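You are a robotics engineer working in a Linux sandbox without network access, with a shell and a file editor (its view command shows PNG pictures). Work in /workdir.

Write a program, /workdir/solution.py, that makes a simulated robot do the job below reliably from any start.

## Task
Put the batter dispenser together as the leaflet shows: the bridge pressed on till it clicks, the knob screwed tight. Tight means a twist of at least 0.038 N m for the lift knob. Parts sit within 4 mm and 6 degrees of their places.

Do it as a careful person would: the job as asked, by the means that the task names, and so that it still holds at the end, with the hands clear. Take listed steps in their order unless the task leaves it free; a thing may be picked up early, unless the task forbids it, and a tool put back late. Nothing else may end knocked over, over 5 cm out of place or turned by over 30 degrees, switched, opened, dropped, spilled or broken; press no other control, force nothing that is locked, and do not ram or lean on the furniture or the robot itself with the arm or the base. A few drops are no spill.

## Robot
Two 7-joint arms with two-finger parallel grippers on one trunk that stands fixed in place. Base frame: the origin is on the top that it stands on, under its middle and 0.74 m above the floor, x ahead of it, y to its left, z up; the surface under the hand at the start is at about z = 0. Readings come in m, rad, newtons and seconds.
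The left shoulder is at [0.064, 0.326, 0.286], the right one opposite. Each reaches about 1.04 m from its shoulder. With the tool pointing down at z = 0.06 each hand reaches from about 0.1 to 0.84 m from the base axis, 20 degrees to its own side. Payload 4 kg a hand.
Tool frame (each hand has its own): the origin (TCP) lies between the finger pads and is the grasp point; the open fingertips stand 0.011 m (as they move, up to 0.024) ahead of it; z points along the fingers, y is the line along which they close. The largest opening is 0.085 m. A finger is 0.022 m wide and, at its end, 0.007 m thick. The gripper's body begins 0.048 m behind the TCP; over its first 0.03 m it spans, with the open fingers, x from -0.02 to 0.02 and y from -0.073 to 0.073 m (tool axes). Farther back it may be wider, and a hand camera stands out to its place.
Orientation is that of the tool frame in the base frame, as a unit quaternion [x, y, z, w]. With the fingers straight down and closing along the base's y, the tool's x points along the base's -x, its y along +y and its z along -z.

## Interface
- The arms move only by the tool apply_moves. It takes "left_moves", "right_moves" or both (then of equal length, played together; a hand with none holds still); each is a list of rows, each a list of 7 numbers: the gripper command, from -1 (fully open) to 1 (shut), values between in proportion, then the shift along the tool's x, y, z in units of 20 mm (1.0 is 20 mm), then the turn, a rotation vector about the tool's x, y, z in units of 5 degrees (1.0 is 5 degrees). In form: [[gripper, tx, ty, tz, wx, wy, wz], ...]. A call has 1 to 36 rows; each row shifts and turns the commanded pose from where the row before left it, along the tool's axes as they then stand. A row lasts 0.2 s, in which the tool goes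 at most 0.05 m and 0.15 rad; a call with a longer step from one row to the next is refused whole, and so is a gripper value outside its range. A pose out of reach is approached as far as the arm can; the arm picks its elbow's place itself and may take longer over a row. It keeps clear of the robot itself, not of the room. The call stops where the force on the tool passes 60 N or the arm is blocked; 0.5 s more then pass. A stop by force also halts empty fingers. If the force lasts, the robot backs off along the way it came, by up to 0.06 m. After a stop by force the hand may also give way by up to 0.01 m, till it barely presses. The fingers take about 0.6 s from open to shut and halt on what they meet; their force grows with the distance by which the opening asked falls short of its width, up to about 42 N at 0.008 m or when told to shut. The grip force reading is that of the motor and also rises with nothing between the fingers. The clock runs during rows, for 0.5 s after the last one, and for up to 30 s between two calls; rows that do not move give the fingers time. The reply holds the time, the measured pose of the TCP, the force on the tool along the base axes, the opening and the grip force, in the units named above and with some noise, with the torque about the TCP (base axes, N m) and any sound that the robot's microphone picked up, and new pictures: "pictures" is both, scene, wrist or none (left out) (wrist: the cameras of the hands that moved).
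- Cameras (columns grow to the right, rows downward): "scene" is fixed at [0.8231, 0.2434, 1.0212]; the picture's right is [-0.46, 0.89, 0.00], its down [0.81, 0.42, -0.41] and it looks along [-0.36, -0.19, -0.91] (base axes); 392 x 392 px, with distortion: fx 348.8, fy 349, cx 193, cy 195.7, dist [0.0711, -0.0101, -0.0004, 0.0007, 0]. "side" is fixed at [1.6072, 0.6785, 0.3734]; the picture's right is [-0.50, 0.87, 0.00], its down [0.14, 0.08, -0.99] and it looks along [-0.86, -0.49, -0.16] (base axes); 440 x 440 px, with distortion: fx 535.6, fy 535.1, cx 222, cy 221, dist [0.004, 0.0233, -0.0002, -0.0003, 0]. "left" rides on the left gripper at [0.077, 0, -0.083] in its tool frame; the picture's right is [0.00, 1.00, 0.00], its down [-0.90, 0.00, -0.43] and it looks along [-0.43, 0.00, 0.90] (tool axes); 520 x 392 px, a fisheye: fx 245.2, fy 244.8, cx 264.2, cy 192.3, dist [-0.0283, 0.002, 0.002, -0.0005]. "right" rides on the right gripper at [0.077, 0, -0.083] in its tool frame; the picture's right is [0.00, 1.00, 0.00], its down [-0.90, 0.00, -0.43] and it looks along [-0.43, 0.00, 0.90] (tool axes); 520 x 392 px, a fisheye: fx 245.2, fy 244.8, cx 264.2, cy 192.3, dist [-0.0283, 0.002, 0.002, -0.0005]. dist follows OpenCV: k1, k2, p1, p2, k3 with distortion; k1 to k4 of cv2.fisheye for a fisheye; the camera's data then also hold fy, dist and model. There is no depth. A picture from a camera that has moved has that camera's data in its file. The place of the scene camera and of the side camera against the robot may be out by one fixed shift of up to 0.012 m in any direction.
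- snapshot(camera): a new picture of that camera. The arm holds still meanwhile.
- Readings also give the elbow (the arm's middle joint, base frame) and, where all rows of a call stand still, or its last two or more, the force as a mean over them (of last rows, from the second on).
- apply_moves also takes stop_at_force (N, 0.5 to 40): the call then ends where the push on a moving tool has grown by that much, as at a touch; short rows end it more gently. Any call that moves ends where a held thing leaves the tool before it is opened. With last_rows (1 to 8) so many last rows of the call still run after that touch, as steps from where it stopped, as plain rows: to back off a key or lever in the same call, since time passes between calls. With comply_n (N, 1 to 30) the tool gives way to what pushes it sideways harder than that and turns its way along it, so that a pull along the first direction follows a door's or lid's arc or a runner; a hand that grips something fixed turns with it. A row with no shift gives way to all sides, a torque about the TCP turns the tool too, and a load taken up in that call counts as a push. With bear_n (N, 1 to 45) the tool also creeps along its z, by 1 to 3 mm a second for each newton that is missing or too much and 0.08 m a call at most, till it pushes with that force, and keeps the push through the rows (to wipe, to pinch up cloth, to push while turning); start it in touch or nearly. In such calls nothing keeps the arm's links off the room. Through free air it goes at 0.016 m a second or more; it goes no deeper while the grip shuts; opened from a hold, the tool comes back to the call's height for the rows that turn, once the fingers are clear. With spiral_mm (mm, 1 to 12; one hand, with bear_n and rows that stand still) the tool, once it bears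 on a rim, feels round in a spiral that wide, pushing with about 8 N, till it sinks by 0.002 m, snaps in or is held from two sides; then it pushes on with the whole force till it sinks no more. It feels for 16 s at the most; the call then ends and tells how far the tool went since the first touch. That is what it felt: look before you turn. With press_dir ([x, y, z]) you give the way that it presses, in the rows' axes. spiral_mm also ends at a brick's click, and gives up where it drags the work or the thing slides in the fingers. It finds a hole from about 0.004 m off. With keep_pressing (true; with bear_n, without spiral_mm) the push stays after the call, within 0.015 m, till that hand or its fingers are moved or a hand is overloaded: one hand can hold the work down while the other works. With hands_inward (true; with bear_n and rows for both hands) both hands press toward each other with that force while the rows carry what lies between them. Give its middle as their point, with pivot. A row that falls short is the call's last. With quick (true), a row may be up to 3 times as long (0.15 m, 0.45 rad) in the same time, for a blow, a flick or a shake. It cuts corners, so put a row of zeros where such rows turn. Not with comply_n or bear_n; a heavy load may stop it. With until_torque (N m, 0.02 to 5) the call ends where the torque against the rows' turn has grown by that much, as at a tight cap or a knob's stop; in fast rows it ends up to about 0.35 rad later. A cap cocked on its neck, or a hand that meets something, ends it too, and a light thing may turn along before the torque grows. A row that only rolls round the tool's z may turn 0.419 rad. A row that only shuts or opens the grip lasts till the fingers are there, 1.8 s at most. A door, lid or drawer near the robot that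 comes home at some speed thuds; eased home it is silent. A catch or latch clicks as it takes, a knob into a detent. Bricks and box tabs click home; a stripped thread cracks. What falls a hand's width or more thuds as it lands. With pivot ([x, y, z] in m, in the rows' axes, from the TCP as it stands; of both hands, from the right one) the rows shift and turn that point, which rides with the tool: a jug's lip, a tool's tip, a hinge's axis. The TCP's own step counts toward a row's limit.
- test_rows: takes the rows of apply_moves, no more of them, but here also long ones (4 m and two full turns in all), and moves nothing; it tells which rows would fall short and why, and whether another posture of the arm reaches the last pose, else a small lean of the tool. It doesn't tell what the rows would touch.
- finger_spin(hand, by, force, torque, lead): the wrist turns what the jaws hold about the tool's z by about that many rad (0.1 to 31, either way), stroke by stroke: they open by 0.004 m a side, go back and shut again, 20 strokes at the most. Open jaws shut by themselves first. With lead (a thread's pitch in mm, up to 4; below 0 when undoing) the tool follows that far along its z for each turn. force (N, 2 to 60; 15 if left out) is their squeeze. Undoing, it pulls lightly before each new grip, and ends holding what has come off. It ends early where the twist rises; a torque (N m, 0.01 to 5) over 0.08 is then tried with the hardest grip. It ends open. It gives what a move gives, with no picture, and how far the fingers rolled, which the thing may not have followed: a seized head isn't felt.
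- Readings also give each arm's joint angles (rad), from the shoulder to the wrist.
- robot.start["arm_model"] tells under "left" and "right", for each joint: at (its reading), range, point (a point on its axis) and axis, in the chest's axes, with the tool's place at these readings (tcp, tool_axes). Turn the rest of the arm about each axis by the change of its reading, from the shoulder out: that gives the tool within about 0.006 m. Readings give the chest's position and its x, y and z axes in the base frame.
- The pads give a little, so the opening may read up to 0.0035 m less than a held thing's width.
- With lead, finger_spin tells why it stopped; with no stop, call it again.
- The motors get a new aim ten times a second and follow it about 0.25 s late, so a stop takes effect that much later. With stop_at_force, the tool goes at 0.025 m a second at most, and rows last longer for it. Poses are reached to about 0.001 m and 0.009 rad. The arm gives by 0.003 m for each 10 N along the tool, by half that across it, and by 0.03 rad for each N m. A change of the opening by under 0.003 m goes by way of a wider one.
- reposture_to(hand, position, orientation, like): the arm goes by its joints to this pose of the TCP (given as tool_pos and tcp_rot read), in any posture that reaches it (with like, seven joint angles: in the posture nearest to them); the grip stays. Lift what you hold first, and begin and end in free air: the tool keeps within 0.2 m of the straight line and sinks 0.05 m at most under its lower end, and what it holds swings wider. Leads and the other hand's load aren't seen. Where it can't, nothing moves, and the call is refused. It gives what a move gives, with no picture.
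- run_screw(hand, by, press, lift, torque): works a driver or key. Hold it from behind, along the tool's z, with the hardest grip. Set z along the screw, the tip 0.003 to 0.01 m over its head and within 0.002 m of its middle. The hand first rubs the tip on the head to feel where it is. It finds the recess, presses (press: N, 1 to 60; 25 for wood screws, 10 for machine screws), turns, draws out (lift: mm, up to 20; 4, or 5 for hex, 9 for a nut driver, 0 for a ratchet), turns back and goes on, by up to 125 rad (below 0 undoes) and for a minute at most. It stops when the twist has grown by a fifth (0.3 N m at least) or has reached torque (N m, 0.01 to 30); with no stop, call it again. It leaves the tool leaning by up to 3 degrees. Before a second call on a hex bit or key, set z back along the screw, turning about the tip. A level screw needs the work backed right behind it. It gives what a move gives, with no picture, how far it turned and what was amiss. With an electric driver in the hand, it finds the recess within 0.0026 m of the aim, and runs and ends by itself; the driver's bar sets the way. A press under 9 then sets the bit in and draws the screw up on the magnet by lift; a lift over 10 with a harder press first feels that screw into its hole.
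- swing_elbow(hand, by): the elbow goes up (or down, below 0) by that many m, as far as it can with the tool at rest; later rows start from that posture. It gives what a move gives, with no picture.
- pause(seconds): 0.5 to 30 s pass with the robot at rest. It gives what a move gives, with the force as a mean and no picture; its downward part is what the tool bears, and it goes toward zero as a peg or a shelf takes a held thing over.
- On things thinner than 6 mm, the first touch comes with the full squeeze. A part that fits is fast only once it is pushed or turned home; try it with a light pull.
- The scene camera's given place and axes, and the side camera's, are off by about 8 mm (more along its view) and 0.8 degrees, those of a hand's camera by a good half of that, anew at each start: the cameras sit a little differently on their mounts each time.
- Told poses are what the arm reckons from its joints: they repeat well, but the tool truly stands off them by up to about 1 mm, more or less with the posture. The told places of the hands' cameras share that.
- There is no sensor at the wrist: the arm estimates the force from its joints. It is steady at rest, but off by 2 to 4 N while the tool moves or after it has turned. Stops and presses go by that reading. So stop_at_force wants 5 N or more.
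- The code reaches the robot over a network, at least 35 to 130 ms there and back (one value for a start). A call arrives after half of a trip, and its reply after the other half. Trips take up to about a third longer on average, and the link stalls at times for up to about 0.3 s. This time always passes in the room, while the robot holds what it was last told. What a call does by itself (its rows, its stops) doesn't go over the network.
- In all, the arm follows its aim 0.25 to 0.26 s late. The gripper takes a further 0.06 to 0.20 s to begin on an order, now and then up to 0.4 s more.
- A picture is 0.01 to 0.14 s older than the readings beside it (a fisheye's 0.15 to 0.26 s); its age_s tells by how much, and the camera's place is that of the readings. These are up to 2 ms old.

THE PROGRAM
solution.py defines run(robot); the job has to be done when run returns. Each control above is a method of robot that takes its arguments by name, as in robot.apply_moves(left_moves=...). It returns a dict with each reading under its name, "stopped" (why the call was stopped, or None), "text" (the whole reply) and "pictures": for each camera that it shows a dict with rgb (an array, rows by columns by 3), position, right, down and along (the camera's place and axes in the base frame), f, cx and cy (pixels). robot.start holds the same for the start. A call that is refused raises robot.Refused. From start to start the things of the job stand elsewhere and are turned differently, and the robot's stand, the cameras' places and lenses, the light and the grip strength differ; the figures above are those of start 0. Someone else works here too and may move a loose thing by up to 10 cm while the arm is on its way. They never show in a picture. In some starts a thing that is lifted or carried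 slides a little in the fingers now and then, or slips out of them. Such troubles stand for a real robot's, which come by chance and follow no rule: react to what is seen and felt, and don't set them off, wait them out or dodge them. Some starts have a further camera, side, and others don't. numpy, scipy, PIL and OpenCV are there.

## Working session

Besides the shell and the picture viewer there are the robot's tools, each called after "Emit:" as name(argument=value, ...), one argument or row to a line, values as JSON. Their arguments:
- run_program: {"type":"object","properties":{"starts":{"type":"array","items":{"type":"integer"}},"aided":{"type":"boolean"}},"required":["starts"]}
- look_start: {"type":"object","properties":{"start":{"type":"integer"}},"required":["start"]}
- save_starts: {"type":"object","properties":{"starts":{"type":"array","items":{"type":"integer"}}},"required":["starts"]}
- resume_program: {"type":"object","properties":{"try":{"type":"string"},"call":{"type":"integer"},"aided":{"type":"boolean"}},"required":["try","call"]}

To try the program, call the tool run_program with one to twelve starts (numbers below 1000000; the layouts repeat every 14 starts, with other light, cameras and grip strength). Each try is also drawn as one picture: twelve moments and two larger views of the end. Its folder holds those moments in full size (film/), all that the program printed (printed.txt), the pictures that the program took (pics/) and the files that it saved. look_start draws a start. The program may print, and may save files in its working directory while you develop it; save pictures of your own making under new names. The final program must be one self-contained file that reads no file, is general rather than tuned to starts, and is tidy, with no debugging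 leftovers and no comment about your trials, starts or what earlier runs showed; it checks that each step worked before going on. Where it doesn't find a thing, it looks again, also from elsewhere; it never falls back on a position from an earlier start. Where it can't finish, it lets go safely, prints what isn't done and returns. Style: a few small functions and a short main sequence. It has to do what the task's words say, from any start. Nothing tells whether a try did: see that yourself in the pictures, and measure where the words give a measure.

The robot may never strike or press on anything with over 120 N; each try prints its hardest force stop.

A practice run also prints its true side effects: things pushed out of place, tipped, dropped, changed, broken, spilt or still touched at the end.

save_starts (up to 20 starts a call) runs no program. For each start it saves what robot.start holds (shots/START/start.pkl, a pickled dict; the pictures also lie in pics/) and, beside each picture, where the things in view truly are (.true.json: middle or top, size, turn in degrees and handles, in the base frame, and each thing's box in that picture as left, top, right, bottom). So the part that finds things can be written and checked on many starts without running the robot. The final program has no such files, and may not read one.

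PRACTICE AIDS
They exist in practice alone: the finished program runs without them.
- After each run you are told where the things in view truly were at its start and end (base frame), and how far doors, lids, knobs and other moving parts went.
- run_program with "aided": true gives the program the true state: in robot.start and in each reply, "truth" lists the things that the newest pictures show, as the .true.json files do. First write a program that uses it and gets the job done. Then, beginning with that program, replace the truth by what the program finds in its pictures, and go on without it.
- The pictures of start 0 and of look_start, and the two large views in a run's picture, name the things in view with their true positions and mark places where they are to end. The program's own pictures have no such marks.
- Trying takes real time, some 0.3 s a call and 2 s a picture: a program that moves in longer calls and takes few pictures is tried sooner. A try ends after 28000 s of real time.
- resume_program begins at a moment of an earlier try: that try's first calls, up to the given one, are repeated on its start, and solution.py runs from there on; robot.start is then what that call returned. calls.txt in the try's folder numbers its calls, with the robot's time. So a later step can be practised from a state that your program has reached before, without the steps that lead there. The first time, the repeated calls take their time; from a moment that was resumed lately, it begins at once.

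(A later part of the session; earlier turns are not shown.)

```bash
cd /workdir; for r in 49 53 55; do echo "=== $r"; dev/dv 033_start$r 230 | grep -B14 -A6 "PRINT" | grep -v "^   truth"; done
```

```text
=== 49
in hand knob #331 v55 0.84 err(-0.8 1.2 -0.2) tilt 0.3/0 d [-0.1  0.5  0. ] [-0.  0. -0.]
locate stand #331 v55 0.86 err(-1.5 0.4 0.0 0.2d) tilt 0.0/0
refine rod #331 v55 0.94 err(-0.5 0.1 1.1) tilt 0.6/1
   #335 710s apply_moves refine rod TOUCH 9
on tip knob #335 710s l [0.1932 0.0257 0.2644] F [ 0.9 -0.6  2.1] M 0.110 w 0.0288 24.3 true [0.193, 0.025, 0.245] [0.231, 0.259] -64.0 1 off [ 2.3 -0.7 -0.6]
seat knob #345 v57 0.88 err(-0.3 -0.8 0.8) tilt 0.4/1
== screw from call 345
plan knob left cost 20.9 tilt 0
   REFUSED reposture_to plan knob it found no way there; nothing moved {'position': array([ 0.56, -0.18,  0.99]), 'like': array([ 0.45,  0.01, -0.07,  0.78,  0.68,  0.67, -0.47])} [0.356, -0.079, 0.038, 0.499, 0.293, 1.541, -0.126
   #348 729s apply_moves plan knob right hand out of reach, approached as far as the arm can: row 8 (row 8: joint 6 at its end (1 is at the shoulder); short by 0.008 m and 0.0 rad)
   REFUSED reposture_to plan knob it found no way there; nothing moved {'position': array([ 0.41, -0.18,  1.17]), 'like': array([ 0.38, -0.1 , -0.07,  0.81,  1.14,  0.1 , -0.15])} [0.321, -0.206, 0.024, 0.084, 0.314, 2.058, 0.044]
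   #349 734s apply_moves plan knob right hand out of reach, approached as far as the arm can: row 7 (row 7: joint 4 at its end (1 is at the shoulder); short by 0.029 m and 0.0 rad)
   REFUSED reposture_to plan knob it found no way there; nothing moved {'position': array([ 0.59, -0.06,  0.9 ]), 'like': array([ 0.29,  0.01, -0.2 ,  1.24,  0.8 ,  0.03, -0.38])} [0.354, 0.051, 0.147, 0.023, 0.201, 1.864, -0.024]
   #350 737s apply_moves plan knob right hand out of reach, approached as far as the arm can: row 3 (row 3: joint 4 at its end (1 is at the shoulder); short by 0.02 m and 0.0 rad)
PRINT Trying again: the right arm found no way.
plan knob left cost 23.8 tilt 0
refine bridge #359 v58 0.89 err(-2.3 1.0 0.6 -0.1d) tilt 0.2/1
gripped rod #364 764s r [0.1983 0.0181 0.2072] F [-1.  -1.  -1.1] M -0.410 w 0.0057 23.2 true [0.19, 0.026, 0.145] [0.057, 0.233] -65.0 1
refine knob #369 v59 0.83 err(-0.0 -0.5 0.7) tilt 0.4/1
   #374 794s finger_spin refine knob fingers rolled: 3.002 | strokes: 2
=== 53
gripped cup #78 227s r [0.3994 0.242  0.0319] F [-0.7 -0.8  2. ] M 0.020 w 0.0504 42.9 true [0.4, 0.243, 0.015] [0.0, 0.03] -73.0 0
low way cup #80 229s r [0.3992 0.2418 0.0919] F [ 0.6 -1.   1. ] M -0.130 w 0.0504 43.0 true [0.4, 0.242, 0.075] [0.06, 0.09] -73.0 0 off [ 31.6 134.2 -95.1]
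in hand cup #89 v21 0.90 err(0.3 -0.4 0.1) tilt 0.4/1 d [ 1.1  0.1 -0.1] [-0.1  0.6 -0. ]
locate stand #89 v21 0.96 err(-0.0 -0.2 0.0 -0.1d) tilt 0.0/0
down cup #91 259s r [0.5026 0.085  0.044 ] F [-0.3 -2.2  5.4] M -0.310 w 0.0504 43.1 true [0.503, 0.084, 0.027] [0.012, 0.042] -167.0 0 off [-0.   1.3  0.1]
seat cup #102 v23 0.71 err(0.1 -0.4 -1.9) tilt 0.3/0
== hoop from call 102
plan hoop left cost 1.5 tilt 0
locate hoop #109 v24 0.96 err(-0.3 1.4 0.0 0.5d) tilt 0.0/0
locate hoop #112 v25 0.88 err(0.1 1.3 0.0 0.6d) tilt 0.0/0
gripped hoop #117 304s l [0.6651 0.0543 0.0343] F [0.7 0.4 0.4] M -0.050 w 0.028 42.6 true [0.728, 0.054, 0.017] [0.0, 0.034] 90.0 0
low way hoop #119 306s l [0.6648 0.0547 0.0947] F [ 0.1 -0.2 -1.7] M -0.070 w 0.028 43.0 true [0.728, 0.054, 0.077] [0.06, 0.094] 90.0 0 off [ 112.3  -72.7 -150.3]
in hand hoop #128 v27 0.84 err(0.3 0.2 -0.5 0.3d) tilt 1.3/0 d [ 1.7  0.3 -1.4] [ 0.  -1.5 -0.1]
locate stand #128 v27 0.21 err(-28.2 43.5 0.0 166.8d) tilt 0.0/0
PRINT Trying again: the stand is not where it was.
low way hoop #129 331s l [0.5679 0.1909 0.3194] F [-1.4  0.7 -2.8] M 0.110 w 0.028 43.0 true [0.565, 0.127, 0.302] [0.285, 0.32] -3.0 0 off [59.1 -3.5 37.9]
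in hand hoop #138 v29 0.84 err(-0.5 -1.0 1.6 0.8d) tilt 0.5/2 d [ 0.5  0.1 -0.3] [ 0.  -0.4 -0. ]
locate stand #138 v29 0.39 err(-34.5 8.7 0.0 -23.6d) tilt 0.0/0
PRINT Trying again: the stand is not where it was.
low way hoop #139 345s l [0.5691 0.1913 0.3194] F [ 0.2  0.7 -2.1] M 0.020 w 0.028 42.5 true [0.566, 0.127, 0.304] [0.285, 0.323] -4.0 2 off [ 77.7 154.8 118.1]
   #145 373s apply_moves low way hoop TOUCH 32
put hoop #145 373s l [0.3188 0.0582 0.0346] F [-0.5 -0.1 -1.3] M 0.040 w 0.028 42.4 true [0.258, 0.074, 0.019] [0.0, 0.038] -106.0 1 off [-0.8 -0.   1.4]
plan hoop right cost 8.8 tilt 30
=== 55
calibrate stand #39 v11 0.88 err(0.1 0.2 0.0 -0.2d) tilt 0.0/0
calibrate stand #53 v15 0.91 err(-0.9 0.3 0.0 0.7d) tilt 0.0/0
stock block #55 v15 0.83 err(-1.0 -0.1 0.0 0.5d) tilt 0.0/0
stock cup #55 v15 0.72 err(0.6 0.0 0.0) tilt 0.0/0
stock hoop #55 v15 0.76 err(-0.9 0.3 0.0 0.4d) tilt 0.0/0
stock hopper #55 v15 0.72 err(-0.1 -0.1 0.7) tilt 0.0/0
stock bridge #55 v15 0.86 err(0.1 0.9 -0.0 -0.2d) tilt 0.0/0
== cup from call 55
plan cup right cost 1.7 tilt 0
locate cup #62 v16 0.87 err(-1.1 0.9 0.0) tilt 0.0/0
locate cup #65 v17 0.36 err(10.9 -23.0 0.0) tilt 0.0/0
PRINT Trying again: the cup is not where it was.
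last cup #82 v21 0.00 err(-75.1 18.9 0.0) tilt 0.0/0
far cup #82 v21 0.80 err(-0.7 0.7 0.0) tilt 180.0/0
near cup #82 v21 0.83 err(-0.7 0.5 -1.4) tilt 179.4/0
hollow [2.64 4.91 3.86 2.26] cup #82 v21 0.00 err(-0.7 0.5 -1.4) tilt 179.4/0
plan cup right cost 1.9 tilt 0
--
low way cup #97 261s r [0.3708 0.1138 0.0913] F [ 2.   0.4 -1.9] M -0.040 w 0.0504 32.5 true [0.371, 0.114, 0.075] [0.06, 0.091] -68.0 0 off [-56.3  45.8 -15.7]
in hand cup #106 v25 0.83 err(-0.0 -0.1 1.0) tilt 0.5/1 d [-0.7 -0.5 -1.8] [-0.1 -0.2  0. ]
locate stand #106 v25 0.96 err(-1.1 0.3 0.0 0.7d) tilt 0.0/0
   #108 281s apply_moves locate stand TOUCH 26
down cup #108 281s r [0.4843 0.0217 0.0428] F [ 0.3 -3.1  1.3] M -0.060 w 0.0504 32.6 true [0.484, 0.022, 0.027] [0.012, 0.042] 140.0 0 off [0.3 0.1 0.6]
seat cup #119 v27 0.75 err(-0.7 0.7 -1.3) tilt 0.6/0
== hoop from call 119
plan hoop right cost 0.2 tilt 0
locate hoop #125 v28 0.90 err(-1.3 0.5 0.0 0.6d) tilt 0.0/0
locate hoop #128 v29 0.91 err(-1.1 0.5 0.0 0.5d) tilt 0.0/0
gripped hoop #133 322s r [0.6298 0.0458 0.0354] F [ 1.3 -1.   1.1] M 0.020 w 0.0281 32.6 true [0.693, 0.057, 0.017] [0.0, 0.034] 100.0 0
low way hoop #135 324s r [0.6298 0.0458 0.096 ] F [ 0.1 -2.3 -3.1] M -0.220 w 0.0281 32.4 true [0.693, 0.057, 0.078] [0.061, 0.095] 100.0 0 off [  97.5   77.9 -149. ]
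in hand hoop #144 v31 0.79 err(-1.1 1.1 -1.2 0.6d) tilt 1.2/0 d [ 1.8 -1.   0.4] [-0.1 -1.2  0.2]
locate stand #144 v31 0.36 err(-57.5 -33.8 0.0 44.0d) tilt 0.0/0
PRINT Trying again: the stand is not where it was.
low way hoop #145 348s r [ 0.3637 -0.017   0.3209] F [-0.3 -0.5 -0.4] M -0.240 w 0.0281 32.4 true [0.408, 0.03, 0.302] [0.284, 0.32] 136.0 0 off [-43.7  42.1  37.8]
in hand hoop #154 v33 0.83 err(-0.4 1.1 -0.0 -0.2d) tilt 0.6/1 d [ 0.4 -0.1 -0.3] [-0.  -0.3 -0. ]
locate stand #154 v33 0.19 err(-4.1 -7.1 0.0 -1.3d) tilt 0.0/0
PRINT Trying again: the stand is not where it was.
low way hoop #155 362s r [ 0.363  -0.0196  0.3201] F [ 2.3 -0.9 -2.5] M -0.080 w 0.0281 32.7 true [0.407, 0.027, 0.302] [0.285, 0.32] 137.0 0 off [ -61.2 -198.3  117.5]
   #160 393s apply_moves low way hoop TOUCH 36
put hoop #160 393s r [0.2701 0.0407 0.0356] F [-0.4  0.8 -1.6] M 0.050 w 0.0281 32.8 true [0.287, 0.103, 0.019] [0.0, 0.037] 165.0 1 off [0.3 0.7 0.6]
plan hoop right cost 6.0 tilt 0
plan hoop right cost 6.6 tilt 0
locate hoop #169 v34 0.93 err(-1.3 0.7 0.0 0.2d) tilt 0.0/0
locate hoop #172 v35 0.95 err(-1.0 0.8 0.0 0.2d) tilt 0.0/0
gripped hoop #177 423s r [0.2694 0.0434 0.035 ] F [ 2.1  1.9 -2.2] M -0.090 w 0.0281 33.2 true [0.286, 0.104, 0.017] [0.0, 0.034] 165.0 0
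low way hoop #179 425s r [0.2689 0.0434 0.0955] F [ 1.5  1.  -3.4] M -0.130 w 0.0281 32.6 true [0.286, 0.104, 0.078] [0.06, 0.095] 165.0 0 off [ -91.3   71.2 -149.5]
in hand hoop #188 v37 0.78 err(-1.5 1.0 -0.8 0.0d) tilt 1.3/0 d [ 0.4 -1.  -0.1] [ 0.1 -1.1 -0.1]
locate stand #188 v37 0.33 err(-59.1 -39.4 0.0 45.3d) tilt 0.0/0
PRINT Trying again: the stand is not where it was.
low way hoop #189 450s r [ 0.3638 -0.0175  0.3203] F [ 0.7  2.1 -4.1] M 0.090 w 0.0281 33.0 true [0.407, 0.028, 0.302] [0.284, 0.32] 137.0 0 off [-44.   41.4  37.7]
in hand hoop #198 v39 0.79 err(-1.3 1.7 -0.9 0.8d) tilt 0.9/1 d [ 0.3  0.3 -0.4] [-0.  -0.4 -0. ]
locate stand #198 v39 0.36 err(-57.4 -40.8 0.0 44.2d) tilt 0.0/0
PRINT Trying again: the stand is not where it was.
low way hoop #199 465s r [ 0.3637 -0.0189  0.3204] F [ 1.4  1.3 -2. ] M -0.160 w 0.0281 33.0 true [0.407, 0.026, 0.303] [0.285, 0.321] 136.0 0 off [ 72.1 -89.4 118. ]
   #204 489s apply_moves low way hoop TOUCH 36
put hoop #204 489s r [0.2181 0.1605 0.0351] F [-2.7 -0.5 -0.8] M -0.060 w 0.0281 32.5 true [0.272, 0.129, 0.018] [0.0, 0.037] 60.0 1 off [-1.4  0.7  0.6]
plan hoop right cost 7.2 tilt 15
--
   #238 560s apply_moves stuck hoop TOUCH 7
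stuck hoop #238 560s r [ 0.4249 -0.0401  0.2135] F [ 0.1 -1.   0.2] M 0.200 w 0.0281 33.2 true [0.475, 0.006, 0.194] [0.176, 0.212] 132.0 1 off [-0.3  0.1 36.5]
   #241 563s apply_moves stuck hoop TOUCH 5
stuck hoop #241 563s r [ 0.4262 -0.0387  0.2154] F [1.4 0.4 2. ] M 0.100 w 0.0281 32.6 true [0.476, 0.007, 0.196] [0.177, 0.215] 132.0 1 off [-0.1  0.4 38.4]
   #244 567s apply_moves stuck hoop TOUCH 9
stuck hoop #244 567s r [ 0.4249 -0.0402  0.2136] F [-1.3  0.1  2.4] M 0.080 w 0.0281 32.9 true [0.475, 0.005, 0.194] [0.176, 0.212] 132.0 1 off [ 0.7  1.1 36.6]
   #247 571s apply_moves stuck hoop TOUCH 6
stuck hoop #247 571s r [ 0.4268 -0.0404  0.2144] F [-2.4  0.4  0.8] M -0.020 w 0.0281 33.0 true [0.477, 0.006, 0.195] [0.176, 0.214] 132.0 1 off [ 0.5  0.9 37.4]
   #250 575s apply_moves stuck hoop TOUCH 7
stuck hoop #250 575s r [ 0.4247 -0.0392  0.2142] F [ 1.3 -1.2  0.5] M 0.210 w 0.0281 33.0 true [0.475, 0.007, 0.195] [0.177, 0.214] 132.0 1 off [ 0.6  0.  37.2]
   #253 578s apply_moves stuck hoop TOUCH 7
stuck hoop #253 578s r [ 0.4273 -0.0375  0.2155] F [-2.8 -0.4  0.6] M 0.040 w 0.0281 32.6 true [0.477, 0.008, 0.196] [0.178, 0.214] 132.0 1 off [ 0.   0.5 38.5]
   #256 582s apply_moves stuck hoop TOUCH 7
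stuck hoop #256 582s r [ 0.4234 -0.0429  0.2153] F [1.2 0.8 2.1] M 0.010 w 0.0281 33.4 true [0.473, 0.003, 0.196] [0.177, 0.214] 132.0 1 off [ 0.2 -0.5 38.3]
PRINT Trying again: the hoop does not go in.
low way hoop #258 584s r [ 0.4221 -0.0424  0.3204] F [-0.1 -1.6  0.9] M -0.090 w 0.0281 32.3 true [0.472, 0.003, 0.301] [0.282, 0.319] 132.0 1 off [-10.8  31.2  36.7]
in hand hoop #267 v45 0.85 err(-0.4 1.2 0.5 0.5d) tilt 0.0/1 d [-0.   0.1  0.1] [0.  0.1 0.1]
locate stand #267 v45 0.81 err(2.7 -2.6 0.0 -3.1d) tilt 0.0/0
   #270 602s apply_moves locate stand TOUCH 11
--
   #273 606s apply_moves stuck hoop TOUCH 7
stuck hoop #273 606s r [ 0.4251 -0.0398  0.2137] F [ 1.9 -1.3  1.8] M 0.210 w 0.0281 32.9 true [0.475, 0.006, 0.194] [0.176, 0.213] 132.0 1 off [-0.   0.2 36.6]
   #276 609s apply_moves stuck hoop TOUCH 6
stuck hoop #276 609s r [ 0.4266 -0.0393  0.2151] F [ 0.  -1.4 -1. ] M 0.040 w 0.0281 33.4 true [0.476, 0.007, 0.196] [0.178, 0.214] 133.0 1 off [ 0.4 -0.3 38. ]
   #279 613s apply_moves stuck hoop TOUCH 8
stuck hoop #279 613s r [ 0.4246 -0.0399  0.2136] F [-1.5  2.1  1.9] M 0.120 w 0.0281 33.0 true [0.475, 0.006, 0.194] [0.176, 0.212] 132.0 1 off [ 0.6  1.1 36.5]
   #282 617s apply_moves stuck hoop TOUCH 6
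stuck hoop #282 617s r [ 0.4261 -0.04    0.2144] F [-1.9 -0.1 -0.4] M -0.070 w 0.0281 32.9 true [0.476, 0.006, 0.195] [0.177, 0.213] 133.0 1 off [-0.   1.1 37.3]
   #285 621s apply_moves stuck hoop TOUCH 6
stuck hoop #285 621s r [ 0.4241 -0.0376  0.2156] F [-2.6  0.8  0.3] M -0.030 w 0.0281 32.5 true [0.474, 0.009, 0.196] [0.178, 0.215] 133.0 1 off [ 0.   1.3 38.5]
   #288 624s apply_moves stuck hoop TOUCH 7
stuck hoop #288 624s r [ 0.4279 -0.0382  0.2155] F [1.4 1.1 1. ] M 0.090 w 0.0281 32.5 true [0.478, 0.008, 0.196] [0.178, 0.214] 133.0 1 off [ 0.6 -0.2 38.4]
   #291 629s apply_moves stuck hoop TOUCH 9
stuck hoop #291 629s r [ 0.424  -0.0405  0.2138] F [ 0.4 -1.3  1.1] M 0.190 w 0.0281 32.7 true [0.474, 0.006, 0.195] [0.176, 0.214] 133.0 1 off [ 1.1  1.5 36.7]
PRINT Trying again: the hoop does not go in.
low way hoop #293 631s r [ 0.4234 -0.0418  0.3211] F [ 1.3 -2.7 -2.3] M 0.150 w 0.0281 32.8 true [0.473, 0.005, 0.302] [0.283, 0.32] 133.0 1 off [  -5.8 -176.1  117. ]
   #299 660s apply_moves low way hoop TOUCH 33
put hoop #299 660s r [0.2666 0.2029 0.0374] F [-0.3 -1.   1.8] M 0.060 w 0.0281 33.3 true [0.284, 0.137, 0.018] [0.0, 0.036] 15.0 1 off [-0.1  0.4  0.3]
plan hoop right cost 4.4 tilt 15
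```

```bash
cd /workdir; for r in 43 46 49 50 51 52 53 54 55; do echo "=== $r"; grep -h "^seat\|^in hand" runs/033_start$r/dev.txt | awk '{printf "%s %s %s | ", $1=="seat"?"S":"H", $1=="seat"?$2:$3, $1=="seat"?$5:$6} END {print ""}'; grep -h "^locate" runs/033_start$r/dev.txt | awk '{printf "%s %s | ", $2, $5} END {print ""}'; grep -h "^refine" runs/033_start$r/dev.txt | awk '{printf "%s %s | ", $2, $5} END {print ""}'; grep -h "heard\|REFUSED\|out of reach\|on tip\|^skew\|twist" runs/033_start$r/dev.txt | cut -c1-190; grep -c "^stuck" runs/033_start$r/dev.txt; done
```

```text
=== 43
H cup 0.74 | S cup 0.79 | H hoop 0.76 | S hoop 0.92 | H hopper 0.74 | S hopper 0.94 | H rod 0.90 | S rod 0.82 | H spring 0.93 | S spring 0.85 | H bridge 0.79 | S bridge 0.80 | H knob 0.92 | S knob 0.92 | 
cup 0.86 | cup 0.82 | stand 0.86 | hoop 0.92 | hoop 0.92 | stand 0.84 | hopper 0.96 | hopper 0.98 | stand 0.89 | block 0.92 | block 0.96 | stand 0.90 | block 0.97 | block 0.87 | stand 0.88 | bridge 0.86 | bridge 0.77 | stand 0.82 | block 0.93 | block 0.96 | stand 0.88 | stand 0.82 | 
hoop 0.86 | hopper 0.90 | rod 0.85 | hopper 0.80 | rod 0.74 | rod 0.94 | bridge 0.88 | knob 0.85 | bridge 0.81 | bridge 0.84 | 
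   #291 637s apply_moves down bridge heard: snap | stopped in row 30 (right hand): the force on the tool changed by as much as was asked; the commanded pose now lies on the row's line, as fa
on tip knob #334 719s l [0.248  0.0746 0.264 ] F [-2.6  1.3  3.9] M -0.150 w 0.0288 21.0 true [0.248, 0.075, 0.245] [0.231, 0.259] -99.0 0 off [-0.5 -0.8 -0.9]
   #390 963s finger_spin spun knob fingers rolled: 1.222 | strokes: 3 | stopped: the twist at the wrist rose to the torque asked for
   #393 982s finger_spin spun knob fingers rolled: 0.035 | strokes: 2 | stopped: the twist at the wrist rose to the torque asked for
skew 0.5045820709972527 {'name': 'guide bridge', 'centre': [0.248, 0.075, 0.177], 'size': [0.111, 0.021, 0.027], 'yaw': -83.0, 'tilt': 1, 'foot_top_z': [0.164, 0.191]} {'name': 'dispenser st
0
=== 46
H cup 0.82 | S cup 0.82 | H hoop 0.91 | S hoop 0.92 | H hopper 0.75 | S hopper 0.86 | H rod 0.80 | S rod 0.71 | H spring 0.93 | S spring 0.80 | H bridge 0.65 | S bridge 0.84 | H knob 0.88 | S knob 0.94 | 
cup 0.88 | cup 0.77 | stand 0.96 | hoop 0.89 | hoop 0.88 | stand 0.88 | hopper 0.94 | hopper 0.95 | stand 0.79 | block 0.88 | block 0.84 | stand 0.86 | block 0.85 | block 0.85 | stand 0.75 | bridge 0.91 | bridge 0.89 | stand 0.76 | block 0.88 | block 0.95 | stand 0.85 | stand 0.72 | 
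hoop 0.78 | hopper 0.85 | rod 0.65 | hopper 0.75 | rod 0.74 | rod 0.98 | bridge 0.87 | knob 0.83 | bridge 0.73 | bridge 0.73 | 
   #303 654s apply_moves down bridge the left tool went since the first touch: [-0.0006, 0.0001, -0.0006] | heard: snap | stopped in row 6 (left hand): it sank and bears again, or is held fr
on tip knob #344 728s r [0.2731 0.0122 0.2652] F [ 0.3 -1.2 -0.4] M -0.050 w 0.03 33.2 true [0.274, 0.014, 0.245] [0.231, 0.259] -7.0 1 off [-0.4 -1.7  0. ]
   REFUSED reposture_to plan knob it found no way there; nothing moved {'position': array([0.6 , 0.23, 0.88]), 'like': array([ 0.32, -0.03, -0.15,  1.07,  0.91,  0.71, -0.18])} [0.361, -0.07
   #358 747s apply_moves plan knob left hand out of reach, approached as far as the arm can: row 8 (row 8: joint 6 at its end (1 is at the shoulder); short by 0.01 m and 0.0 rad)
   REFUSED reposture_to plan knob it found no way there; nothing moved {'position': array([0.49, 0.1 , 1.03]), 'like': array([ 0.14, -0.11, -0.41,  1.11,  1.45,  0.18,  0.08])} [0.18, -0.241
   #360 754s apply_moves plan knob left hand out of reach, approached as far as the arm can: row 8 (row 8: joint 4 at its end (1 is at the shoulder); short by 0.009 m and 0.0 rad)
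   #406 986s finger_spin spun knob fingers rolled: 1.204 | strokes: 3 | stopped: the twist at the wrist rose to the torque asked for
   #409 1005s finger_spin spun knob fingers rolled: 0.035 | strokes: 2 | stopped: the twist at the wrist rose to the torque asked for
skew -0.7709938694636641 {'name': 'guide bridge', 'centre': [0.274, 0.014, 0.177], 'size': [0.111, 0.021, 0.027], 'yaw': -66.0, 'tilt': 1, 'foot_top_z': [0.164, 0.191]} {'name': 'dispenser s
4
=== 49
H cup 0.90 | S cup 0.70 | H hoop 0.84 | S hoop 0.88 | H hopper 0.88 | S hopper 0.90 | H rod 0.86 | S rod 0.74 | H spring 0.86 | S spring 0.92 | H bridge 0.91 | S bridge 0.87 | H knob 0.84 | S knob 0.88 | 
cup 0.85 | cup 0.72 | stand 0.98 | hoop 0.93 | hoop 0.89 | stand 0.88 | hopper 0.95 | hopper 0.96 | stand 0.88 | block 0.85 | block 0.87 | stand 0.90 | block 0.88 | block 0.87 | stand 0.76 | bridge 0.93 | bridge 0.92 | stand 0.82 | block 0.94 | block 0.97 | stand 0.86 | stand 0.81 | 
hoop 0.89 | hopper 0.87 | rod 0.69 | hopper 0.80 | rod 0.78 | rod 0.94 | bridge 0.89 | knob 0.83 | bridge 0.81 | bridge 0.80 | 
   #295 636s apply_moves down bridge heard: snap | stopped in row 29 (left hand): the force on the tool changed by as much as was asked; the commanded pose now lies on the row's line, as far
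on tip knob #335 710s l [0.1932 0.0257 0.2644] F [ 0.9 -0.6  2.1] M 0.110 w 0.0288 24.3 true [0.193, 0.025, 0.245] [0.231, 0.259] -64.0 1 off [ 2.3 -0.7 -0.6]
   REFUSED reposture_to plan knob it found no way there; nothing moved {'position': array([ 0.56, -0.18,  0.99]), 'like': array([ 0.45,  0.01, -0.07,  0.78,  0.68,  0.67, -0.47])} [0.356, -0
   #348 729s apply_moves plan knob right hand out of reach, approached as far as the arm can: row 8 (row 8: joint 6 at its end (1 is at the shoulder); short by 0.008 m and 0.0 rad)
   REFUSED reposture_to plan knob it found no way there; nothing moved {'position': array([ 0.41, -0.18,  1.17]), 'like': array([ 0.38, -0.1 , -0.07,  0.81,  1.14,  0.1 , -0.15])} [0.321, -0
   #349 734s apply_moves plan knob right hand out of reach, approached as far as the arm can: row 7 (row 7: joint 4 at its end (1 is at the shoulder); short by 0.029 m and 0.0 rad)
   REFUSED reposture_to plan knob it found no way there; nothing moved {'position': array([ 0.59, -0.06,  0.9 ]), 'like': array([ 0.29,  0.01, -0.2 ,  1.24,  0.8 ,  0.03, -0.38])} [0.354, 0.
   #350 737s apply_moves plan knob right hand out of reach, approached as far as the arm can: row 3 (row 3: joint 4 at its end (1 is at the shoulder); short by 0.02 m and 0.0 rad)
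   #398 974s finger_spin spun knob fingers rolled: 1.222 | strokes: 3 | stopped: the twist at the wrist rose to the torque asked for
   #401 992s finger_spin spun knob fingers rolled: 0.035 | strokes: 2 | stopped: the twist at the wrist rose to the torque asked for
skew -0.4800387960388114 {'name': 'guide bridge', 'centre': [0.191, 0.026, 0.177], 'size': [0.111, 0.021, 0.027], 'yaw': -95.0, 'tilt': 1, 'foot_top_z': [0.164, 0.191]} {'name': 'dispenser s
3
=== 50
H cup 0.83 | S cup 0.77 | H hoop 0.88 | S hoop 0.89 | H hopper 0.80 | S hopper 0.87 | H rod 0.83 | S rod 0.75 | H spring 0.88 | S spring 0.85 | H bridge 0.93 | S bridge 0.89 | H knob 0.89 | S knob 0.91 | 
cup 0.75 | cup 0.72 | stand 0.96 | hoop 0.92 | hoop 0.88 | stand 0.87 | hopper 0.97 | hopper 0.96 | stand 0.87 | block 0.94 | block 0.86 | stand 0.86 | block 0.87 | block 0.86 | stand 0.80 | bridge 0.93 | bridge 0.90 | stand 0.83 | block 0.89 | block 0.90 | stand 0.84 | stand 0.75 | 
hoop 0.86 | hopper 0.90 | rod 0.84 | hopper 0.83 | rod 0.80 | rod 0.94 | bridge 0.85 | knob 0.93 | bridge 0.78 | bridge 0.78 | 
   #307 660s apply_moves down bridge heard: snap
on tip knob #347 732s l [ 0.2328 -0.0029  0.2642] F [-0.9  2.8  4.7] M -0.110 w 0.0288 24.9 true [0.233, -0.003, 0.245] [0.23, 0.259] -55.0 1 off [ 0.2 -3.3 -0.8]
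   REFUSED reposture_to plan knob it found no way there; nothing moved {'position': array([ 0.52, -0.17,  1.09]), 'like': array([ 0.04, -0.02, -0.17,  0.97,  1.08, -0.2 , -0.27])} [0.41, -0.
   #360 750s apply_moves plan knob right hand out of reach, approached as far as the arm can: row 8 (row 8: joint 6 at its end (1 is at the shoulder); short by 0.011 m and 0.0 rad)
   #407 985s finger_spin spun knob fingers rolled: 1.222 | strokes: 3 | stopped: the twist at the wrist rose to the torque asked for
   #410 1004s finger_spin spun knob fingers rolled: 0.035 | strokes: 2 | stopped: the twist at the wrist rose to the torque asked for
skew 0.10038843670859353 {'name': 'guide bridge', 'centre': [0.232, -0.001, 0.177], 'size': [0.111, 0.021, 0.027], 'yaw': 125.0, 'tilt': 1, 'foot_top_z': [0.164, 0.191]} {'name': 'dispenser 
6
=== 51
H cup 0.80 | S cup 0.87 | H hoop 0.90 | S hoop 0.89 | H hopper 0.85 | S hopper 0.90 | H rod 0.79 | S rod 0.80 | H spring 0.92 | S spring 0.92 | H bridge 0.91 | S bridge 0.84 | H knob 0.86 | S knob 0.94 | 
cup 0.84 | cup 0.76 | stand 0.98 | hoop 0.90 | hoop 0.85 | stand 0.89 | hopper 0.85 | hopper 0.82 | stand 0.93 | block 0.92 | block 0.87 | stand 0.85 | block 0.92 | block 0.89 | stand 0.80 | bridge 0.94 | bridge 0.88 | stand 0.86 | block 0.87 | block 0.88 | stand 0.80 | stand 0.70 | 
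hoop 0.93 | hopper 0.85 | rod 0.74 | hopper 0.87 | rod 0.80 | rod 0.91 | bridge 0.89 | knob 0.87 | bridge 0.81 | bridge 0.80 | 
   #298 646s apply_moves down bridge heard: snap | stopped in row 29 (left hand): the force on the tool changed by as much as was asked; the commanded pose now lies on the row's line, as far
on tip knob #337 720s l [ 0.1544 -0.0053  0.2668] F [1.1 1.4 4.8] M 0.120 w 0.0299 45.6 true [0.154, -0.011, 0.245] [0.23, 0.259] -64.0 1 off [-2.5 -1.1 -0.2]
   #393 966s finger_spin spun knob fingers rolled: 1.204 | strokes: 3 | stopped: the twist at the wrist rose to the torque asked for
   #396 986s finger_spin spun knob fingers rolled: 0.035 | strokes: 2 | stopped: the twist at the wrist rose to the torque asked for
skew 1.1044563637220188 {'name': 'guide bridge', 'centre': [0.155, -0.011, 0.177], 'size': [0.111, 0.021, 0.027], 'yaw': 87.0, 'tilt': 1, 'foot_top_z': [0.164, 0.191]} {'name': 'dispenser st
1
=== 52
H cup 0.72 | S cup 0.71 | H hoop 0.90 | S hoop 0.88 | H hopper 0.87 | S hopper 0.89 | H rod 0.89 | S rod 0.76 | H spring 0.98 | S spring 0.85 | H bridge 0.83 | S bridge 0.79 | H knob 0.83 | S knob 0.90 | 
cup 0.85 | cup 0.81 | stand 0.97 | hoop 0.94 | hoop 0.82 | stand 0.89 | hopper 0.85 | hopper 0.91 | stand 0.84 | block 0.87 | block 0.88 | stand 0.89 | block 0.88 | block 0.91 | stand 0.83 | bridge 0.84 | bridge 0.84 | stand 0.75 | block 0.92 | block 0.94 | stand 0.89 | stand 0.67 | 
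hoop 0.84 | hopper 0.91 | rod 0.80 | hopper 0.77 | rod 0.84 | rod 0.88 | bridge 0.89 | knob 0.81 | bridge 0.76 | bridge 0.77 | 
   #296 667s apply_moves down bridge heard: snap
on tip knob #336 740s l [ 0.4563 -0.0722  0.2643] F [ 0.2 -0.8  2.3] M 0.020 w 0.03 30.2 true [0.455, -0.072, 0.245] [0.23, 0.259] -137.0 1 off [ 1.3  0.3 -0.8]
   #390 982s finger_spin spun knob fingers rolled: 1.222 | strokes: 3 | stopped: the twist at the wrist rose to the torque asked for
   #393 1002s finger_spin spun knob fingers rolled: 0.035 | strokes: 2 | stopped: the twist at the wrist rose to the torque asked for
skew -2.421131068735828 {'name': 'guide bridge', 'centre': [0.454, -0.072, 0.177], 'size': [0.111, 0.021, 0.027], 'yaw': -64.0, 'tilt': 1, 'foot_top_z': [0.164, 0.191]} {'name': 'dispenser s
3
=== 53
H cup 0.90 | S cup 0.71 | H hoop 0.84 | H hoop 0.84 | H hoop 0.88 | S hoop 0.91 | H hopper 0.94 | S hopper 0.92 | H rod 0.87 | S rod 0.79 | H spring 0.97 | S spring 0.91 | H bridge 0.89 | S bridge 0.88 | H knob 0.91 | S knob 0.93 | 
cup 0.93 | cup 0.92 | cup 0.93 | cup 0.84 | stand 0.96 | hoop 0.96 | hoop 0.88 | stand 0.21 | stand 0.39 | hoop 0.95 | hoop 0.91 | stand 0.93 | hopper 0.90 | hopper 0.83 | stand 0.92 | block 0.88 | block 0.89 | stand 0.91 | block 0.95 | block 0.94 | stand 0.86 | bridge 0.93 | bridge 0.97 | stand 0.89 | block 0.97 | block 0.96 | stand 0.84 | stand 0.82 | 
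hoop 0.92 | hopper 0.92 | rod 0.86 | hopper 0.88 | rod 0.90 | rod 0.98 | bridge 0.90 | knob 0.83 | bridge 0.82 | bridge 0.82 | 
   #360 780s apply_moves down bridge heard: snap
on tip knob #398 853s l [0.5024 0.0821 0.2641] F [ 1.  -0.4  4.7] M 0.060 w 0.0287 42.2 true [0.502, 0.082, 0.245] [0.23, 0.259] -138.0 1 off [-0.7 -1.2 -0.8]
   #452 1100s finger_spin spun knob fingers rolled: 1.222 | strokes: 3 | stopped: the twist at the wrist rose to the torque asked for
   #455 1119s finger_spin spun knob fingers rolled: 0.035 | strokes: 2 | stopped: the twist at the wrist rose to the torque asked for
skew -2.175777729239293 {'name': 'guide bridge', 'centre': [0.503, 0.083, 0.177], 'size': [0.111, 0.021, 0.027], 'yaw': -5.0, 'tilt': 1, 'foot_top_z': [0.164, 0.191]} {'name': 'dispenser sta
6
=== 54
H cup 0.82 | S cup 0.77 | H hoop 0.73 | S hoop 0.77 | H hopper 0.94 | S hopper 0.88 | H rod 0.78 | S rod 0.63 | H spring 0.81 | S spring 0.77 | H bridge 0.96 | S bridge 0.69 | H knob 0.88 | S knob 0.48 | 
cup 0.84 | cup 0.87 | stand 0.98 | hoop 0.95 | hoop 0.93 | stand 0.86 | hopper 0.79 | hopper 0.80 | stand 0.86 | block 0.84 | block 0.86 | stand 0.81 | block 0.87 | block 0.87 | stand 0.74 | bridge 0.94 | bridge 0.93 | stand 0.75 | block 0.87 | block 0.90 | stand 0.79 | stand 0.80 | 
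hoop 0.83 | hopper 0.81 | rod 0.77 | hopper 0.72 | rod 0.88 | rod 0.92 | bridge 0.88 | knob 0.85 | bridge 0.76 | bridge 0.75 | 
   #308 703s apply_moves down bridge heard: snap | stopped in row 30 (right hand): the force on the tool changed by as much as was asked; the commanded pose now lies on the row's line, as fa
on tip knob #350 783s r [0.2048 0.2253 0.2656] F [ 0.8 -2.1  1.6] M 0.130 w 0.0289 30.0 true [0.205, 0.226, 0.245] [0.231, 0.259] 164.0 1 off [-0.3  1.8  0.5]
   #422 1056s finger_spin spun knob fingers rolled: 1.222 | strokes: 3 | stopped: the twist at the wrist rose to the torque asked for
   #425 1076s finger_spin spun knob fingers rolled: 0.035 | strokes: 2 | stopped: the twist at the wrist rose to the torque asked for
skew 0.12055546445092837 {'name': 'guide bridge', 'centre': [0.205, 0.226, 0.177], 'size': [0.111, 0.021, 0.027], 'yaw': -92.0, 'tilt': 1, 'foot_top_z': [0.164, 0.191]} {'name': 'dispenser s
3
=== 55
H cup 0.83 | S cup 0.75 | H hoop 0.79 | H hoop 0.83 | H hoop 0.78 | H hoop 0.79 | H hoop 0.85 | H hoop 0.85 | H hoop 0.88 | S hoop 0.84 | H hopper 0.96 | S hopper 0.90 | H rod 0.81 | S rod 0.70 | H spring 0.97 | S spring 0.83 | H bridge 0.83 | S bridge 0.87 | H knob 0.90 | S knob 0.83 | 
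cup 0.87 | cup 0.36 | cup 0.83 | cup 0.82 | stand 0.96 | hoop 0.90 | hoop 0.91 | stand 0.36 | stand 0.19 | hoop 0.93 | hoop 0.95 | stand 0.33 | stand 0.36 | hoop 0.94 | hoop 0.88 | stand 0.78 | stand 0.81 | hoop 0.93 | hoop 0.93 | stand 0.89 | hopper 0.94 | hopper 0.95 | stand 0.89 | block 0.87 | block 0.87 | stand 0.84 | block 0.92 | block 0.94 | stand 0.80 | bridge 0.85 | bridge 0.91 | stand 0.82 | block 0.92 | block 0.91 | stand 0.80 | stand 0.73 | stand 0.74 | 
hoop 0.87 | hopper 0.86 | rod 0.80 | hopper 0.83 | rod 0.81 | rod 0.91 | bridge 0.90 | knob 0.79 | bridge 0.84 | bridge 0.85 | bridge 0.81 | bridge 0.81 | 
   #502 1060s apply_moves down bridge heard: snap
on tip knob #541 1133s r [0.4854 0.0212 0.2645] F [ 1.  -0.6  5.1] M 0.210 w 0.0288 32.5 true [0.485, 0.022, 0.245] [0.23, 0.259] 166.0 1 off [ 0.3 -0.7 -0.5]
   #596 1380s finger_spin spun knob fingers rolled: 1.222 | strokes: 3 | stopped: the twist at the wrist rose to the torque asked for
   #599 1399s finger_spin spun knob fingers rolled: 0.035 | strokes: 2 | stopped: the twist at the wrist rose to the torque asked for
skew -2.58698819671633 {'name': 'guide bridge', 'centre': [0.485, 0.021, 0.177], 'size': [0.111, 0.021, 0.027], 'yaw': -46.0, 'tilt': 1, 'foot_top_z': [0.164, 0.191]} {'name': 'dispenser sta
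skew -0.6706618823973682 {'name': 'guide bridge', 'centre': [0.485, 0.022, 0.177], 'size': [0.111, 0.021, 0.027], 'yaw': -45.0, 'tilt': 1, 'foot_top_z': [0.164, 0.191]} {'name': 'dispenser s
19
```

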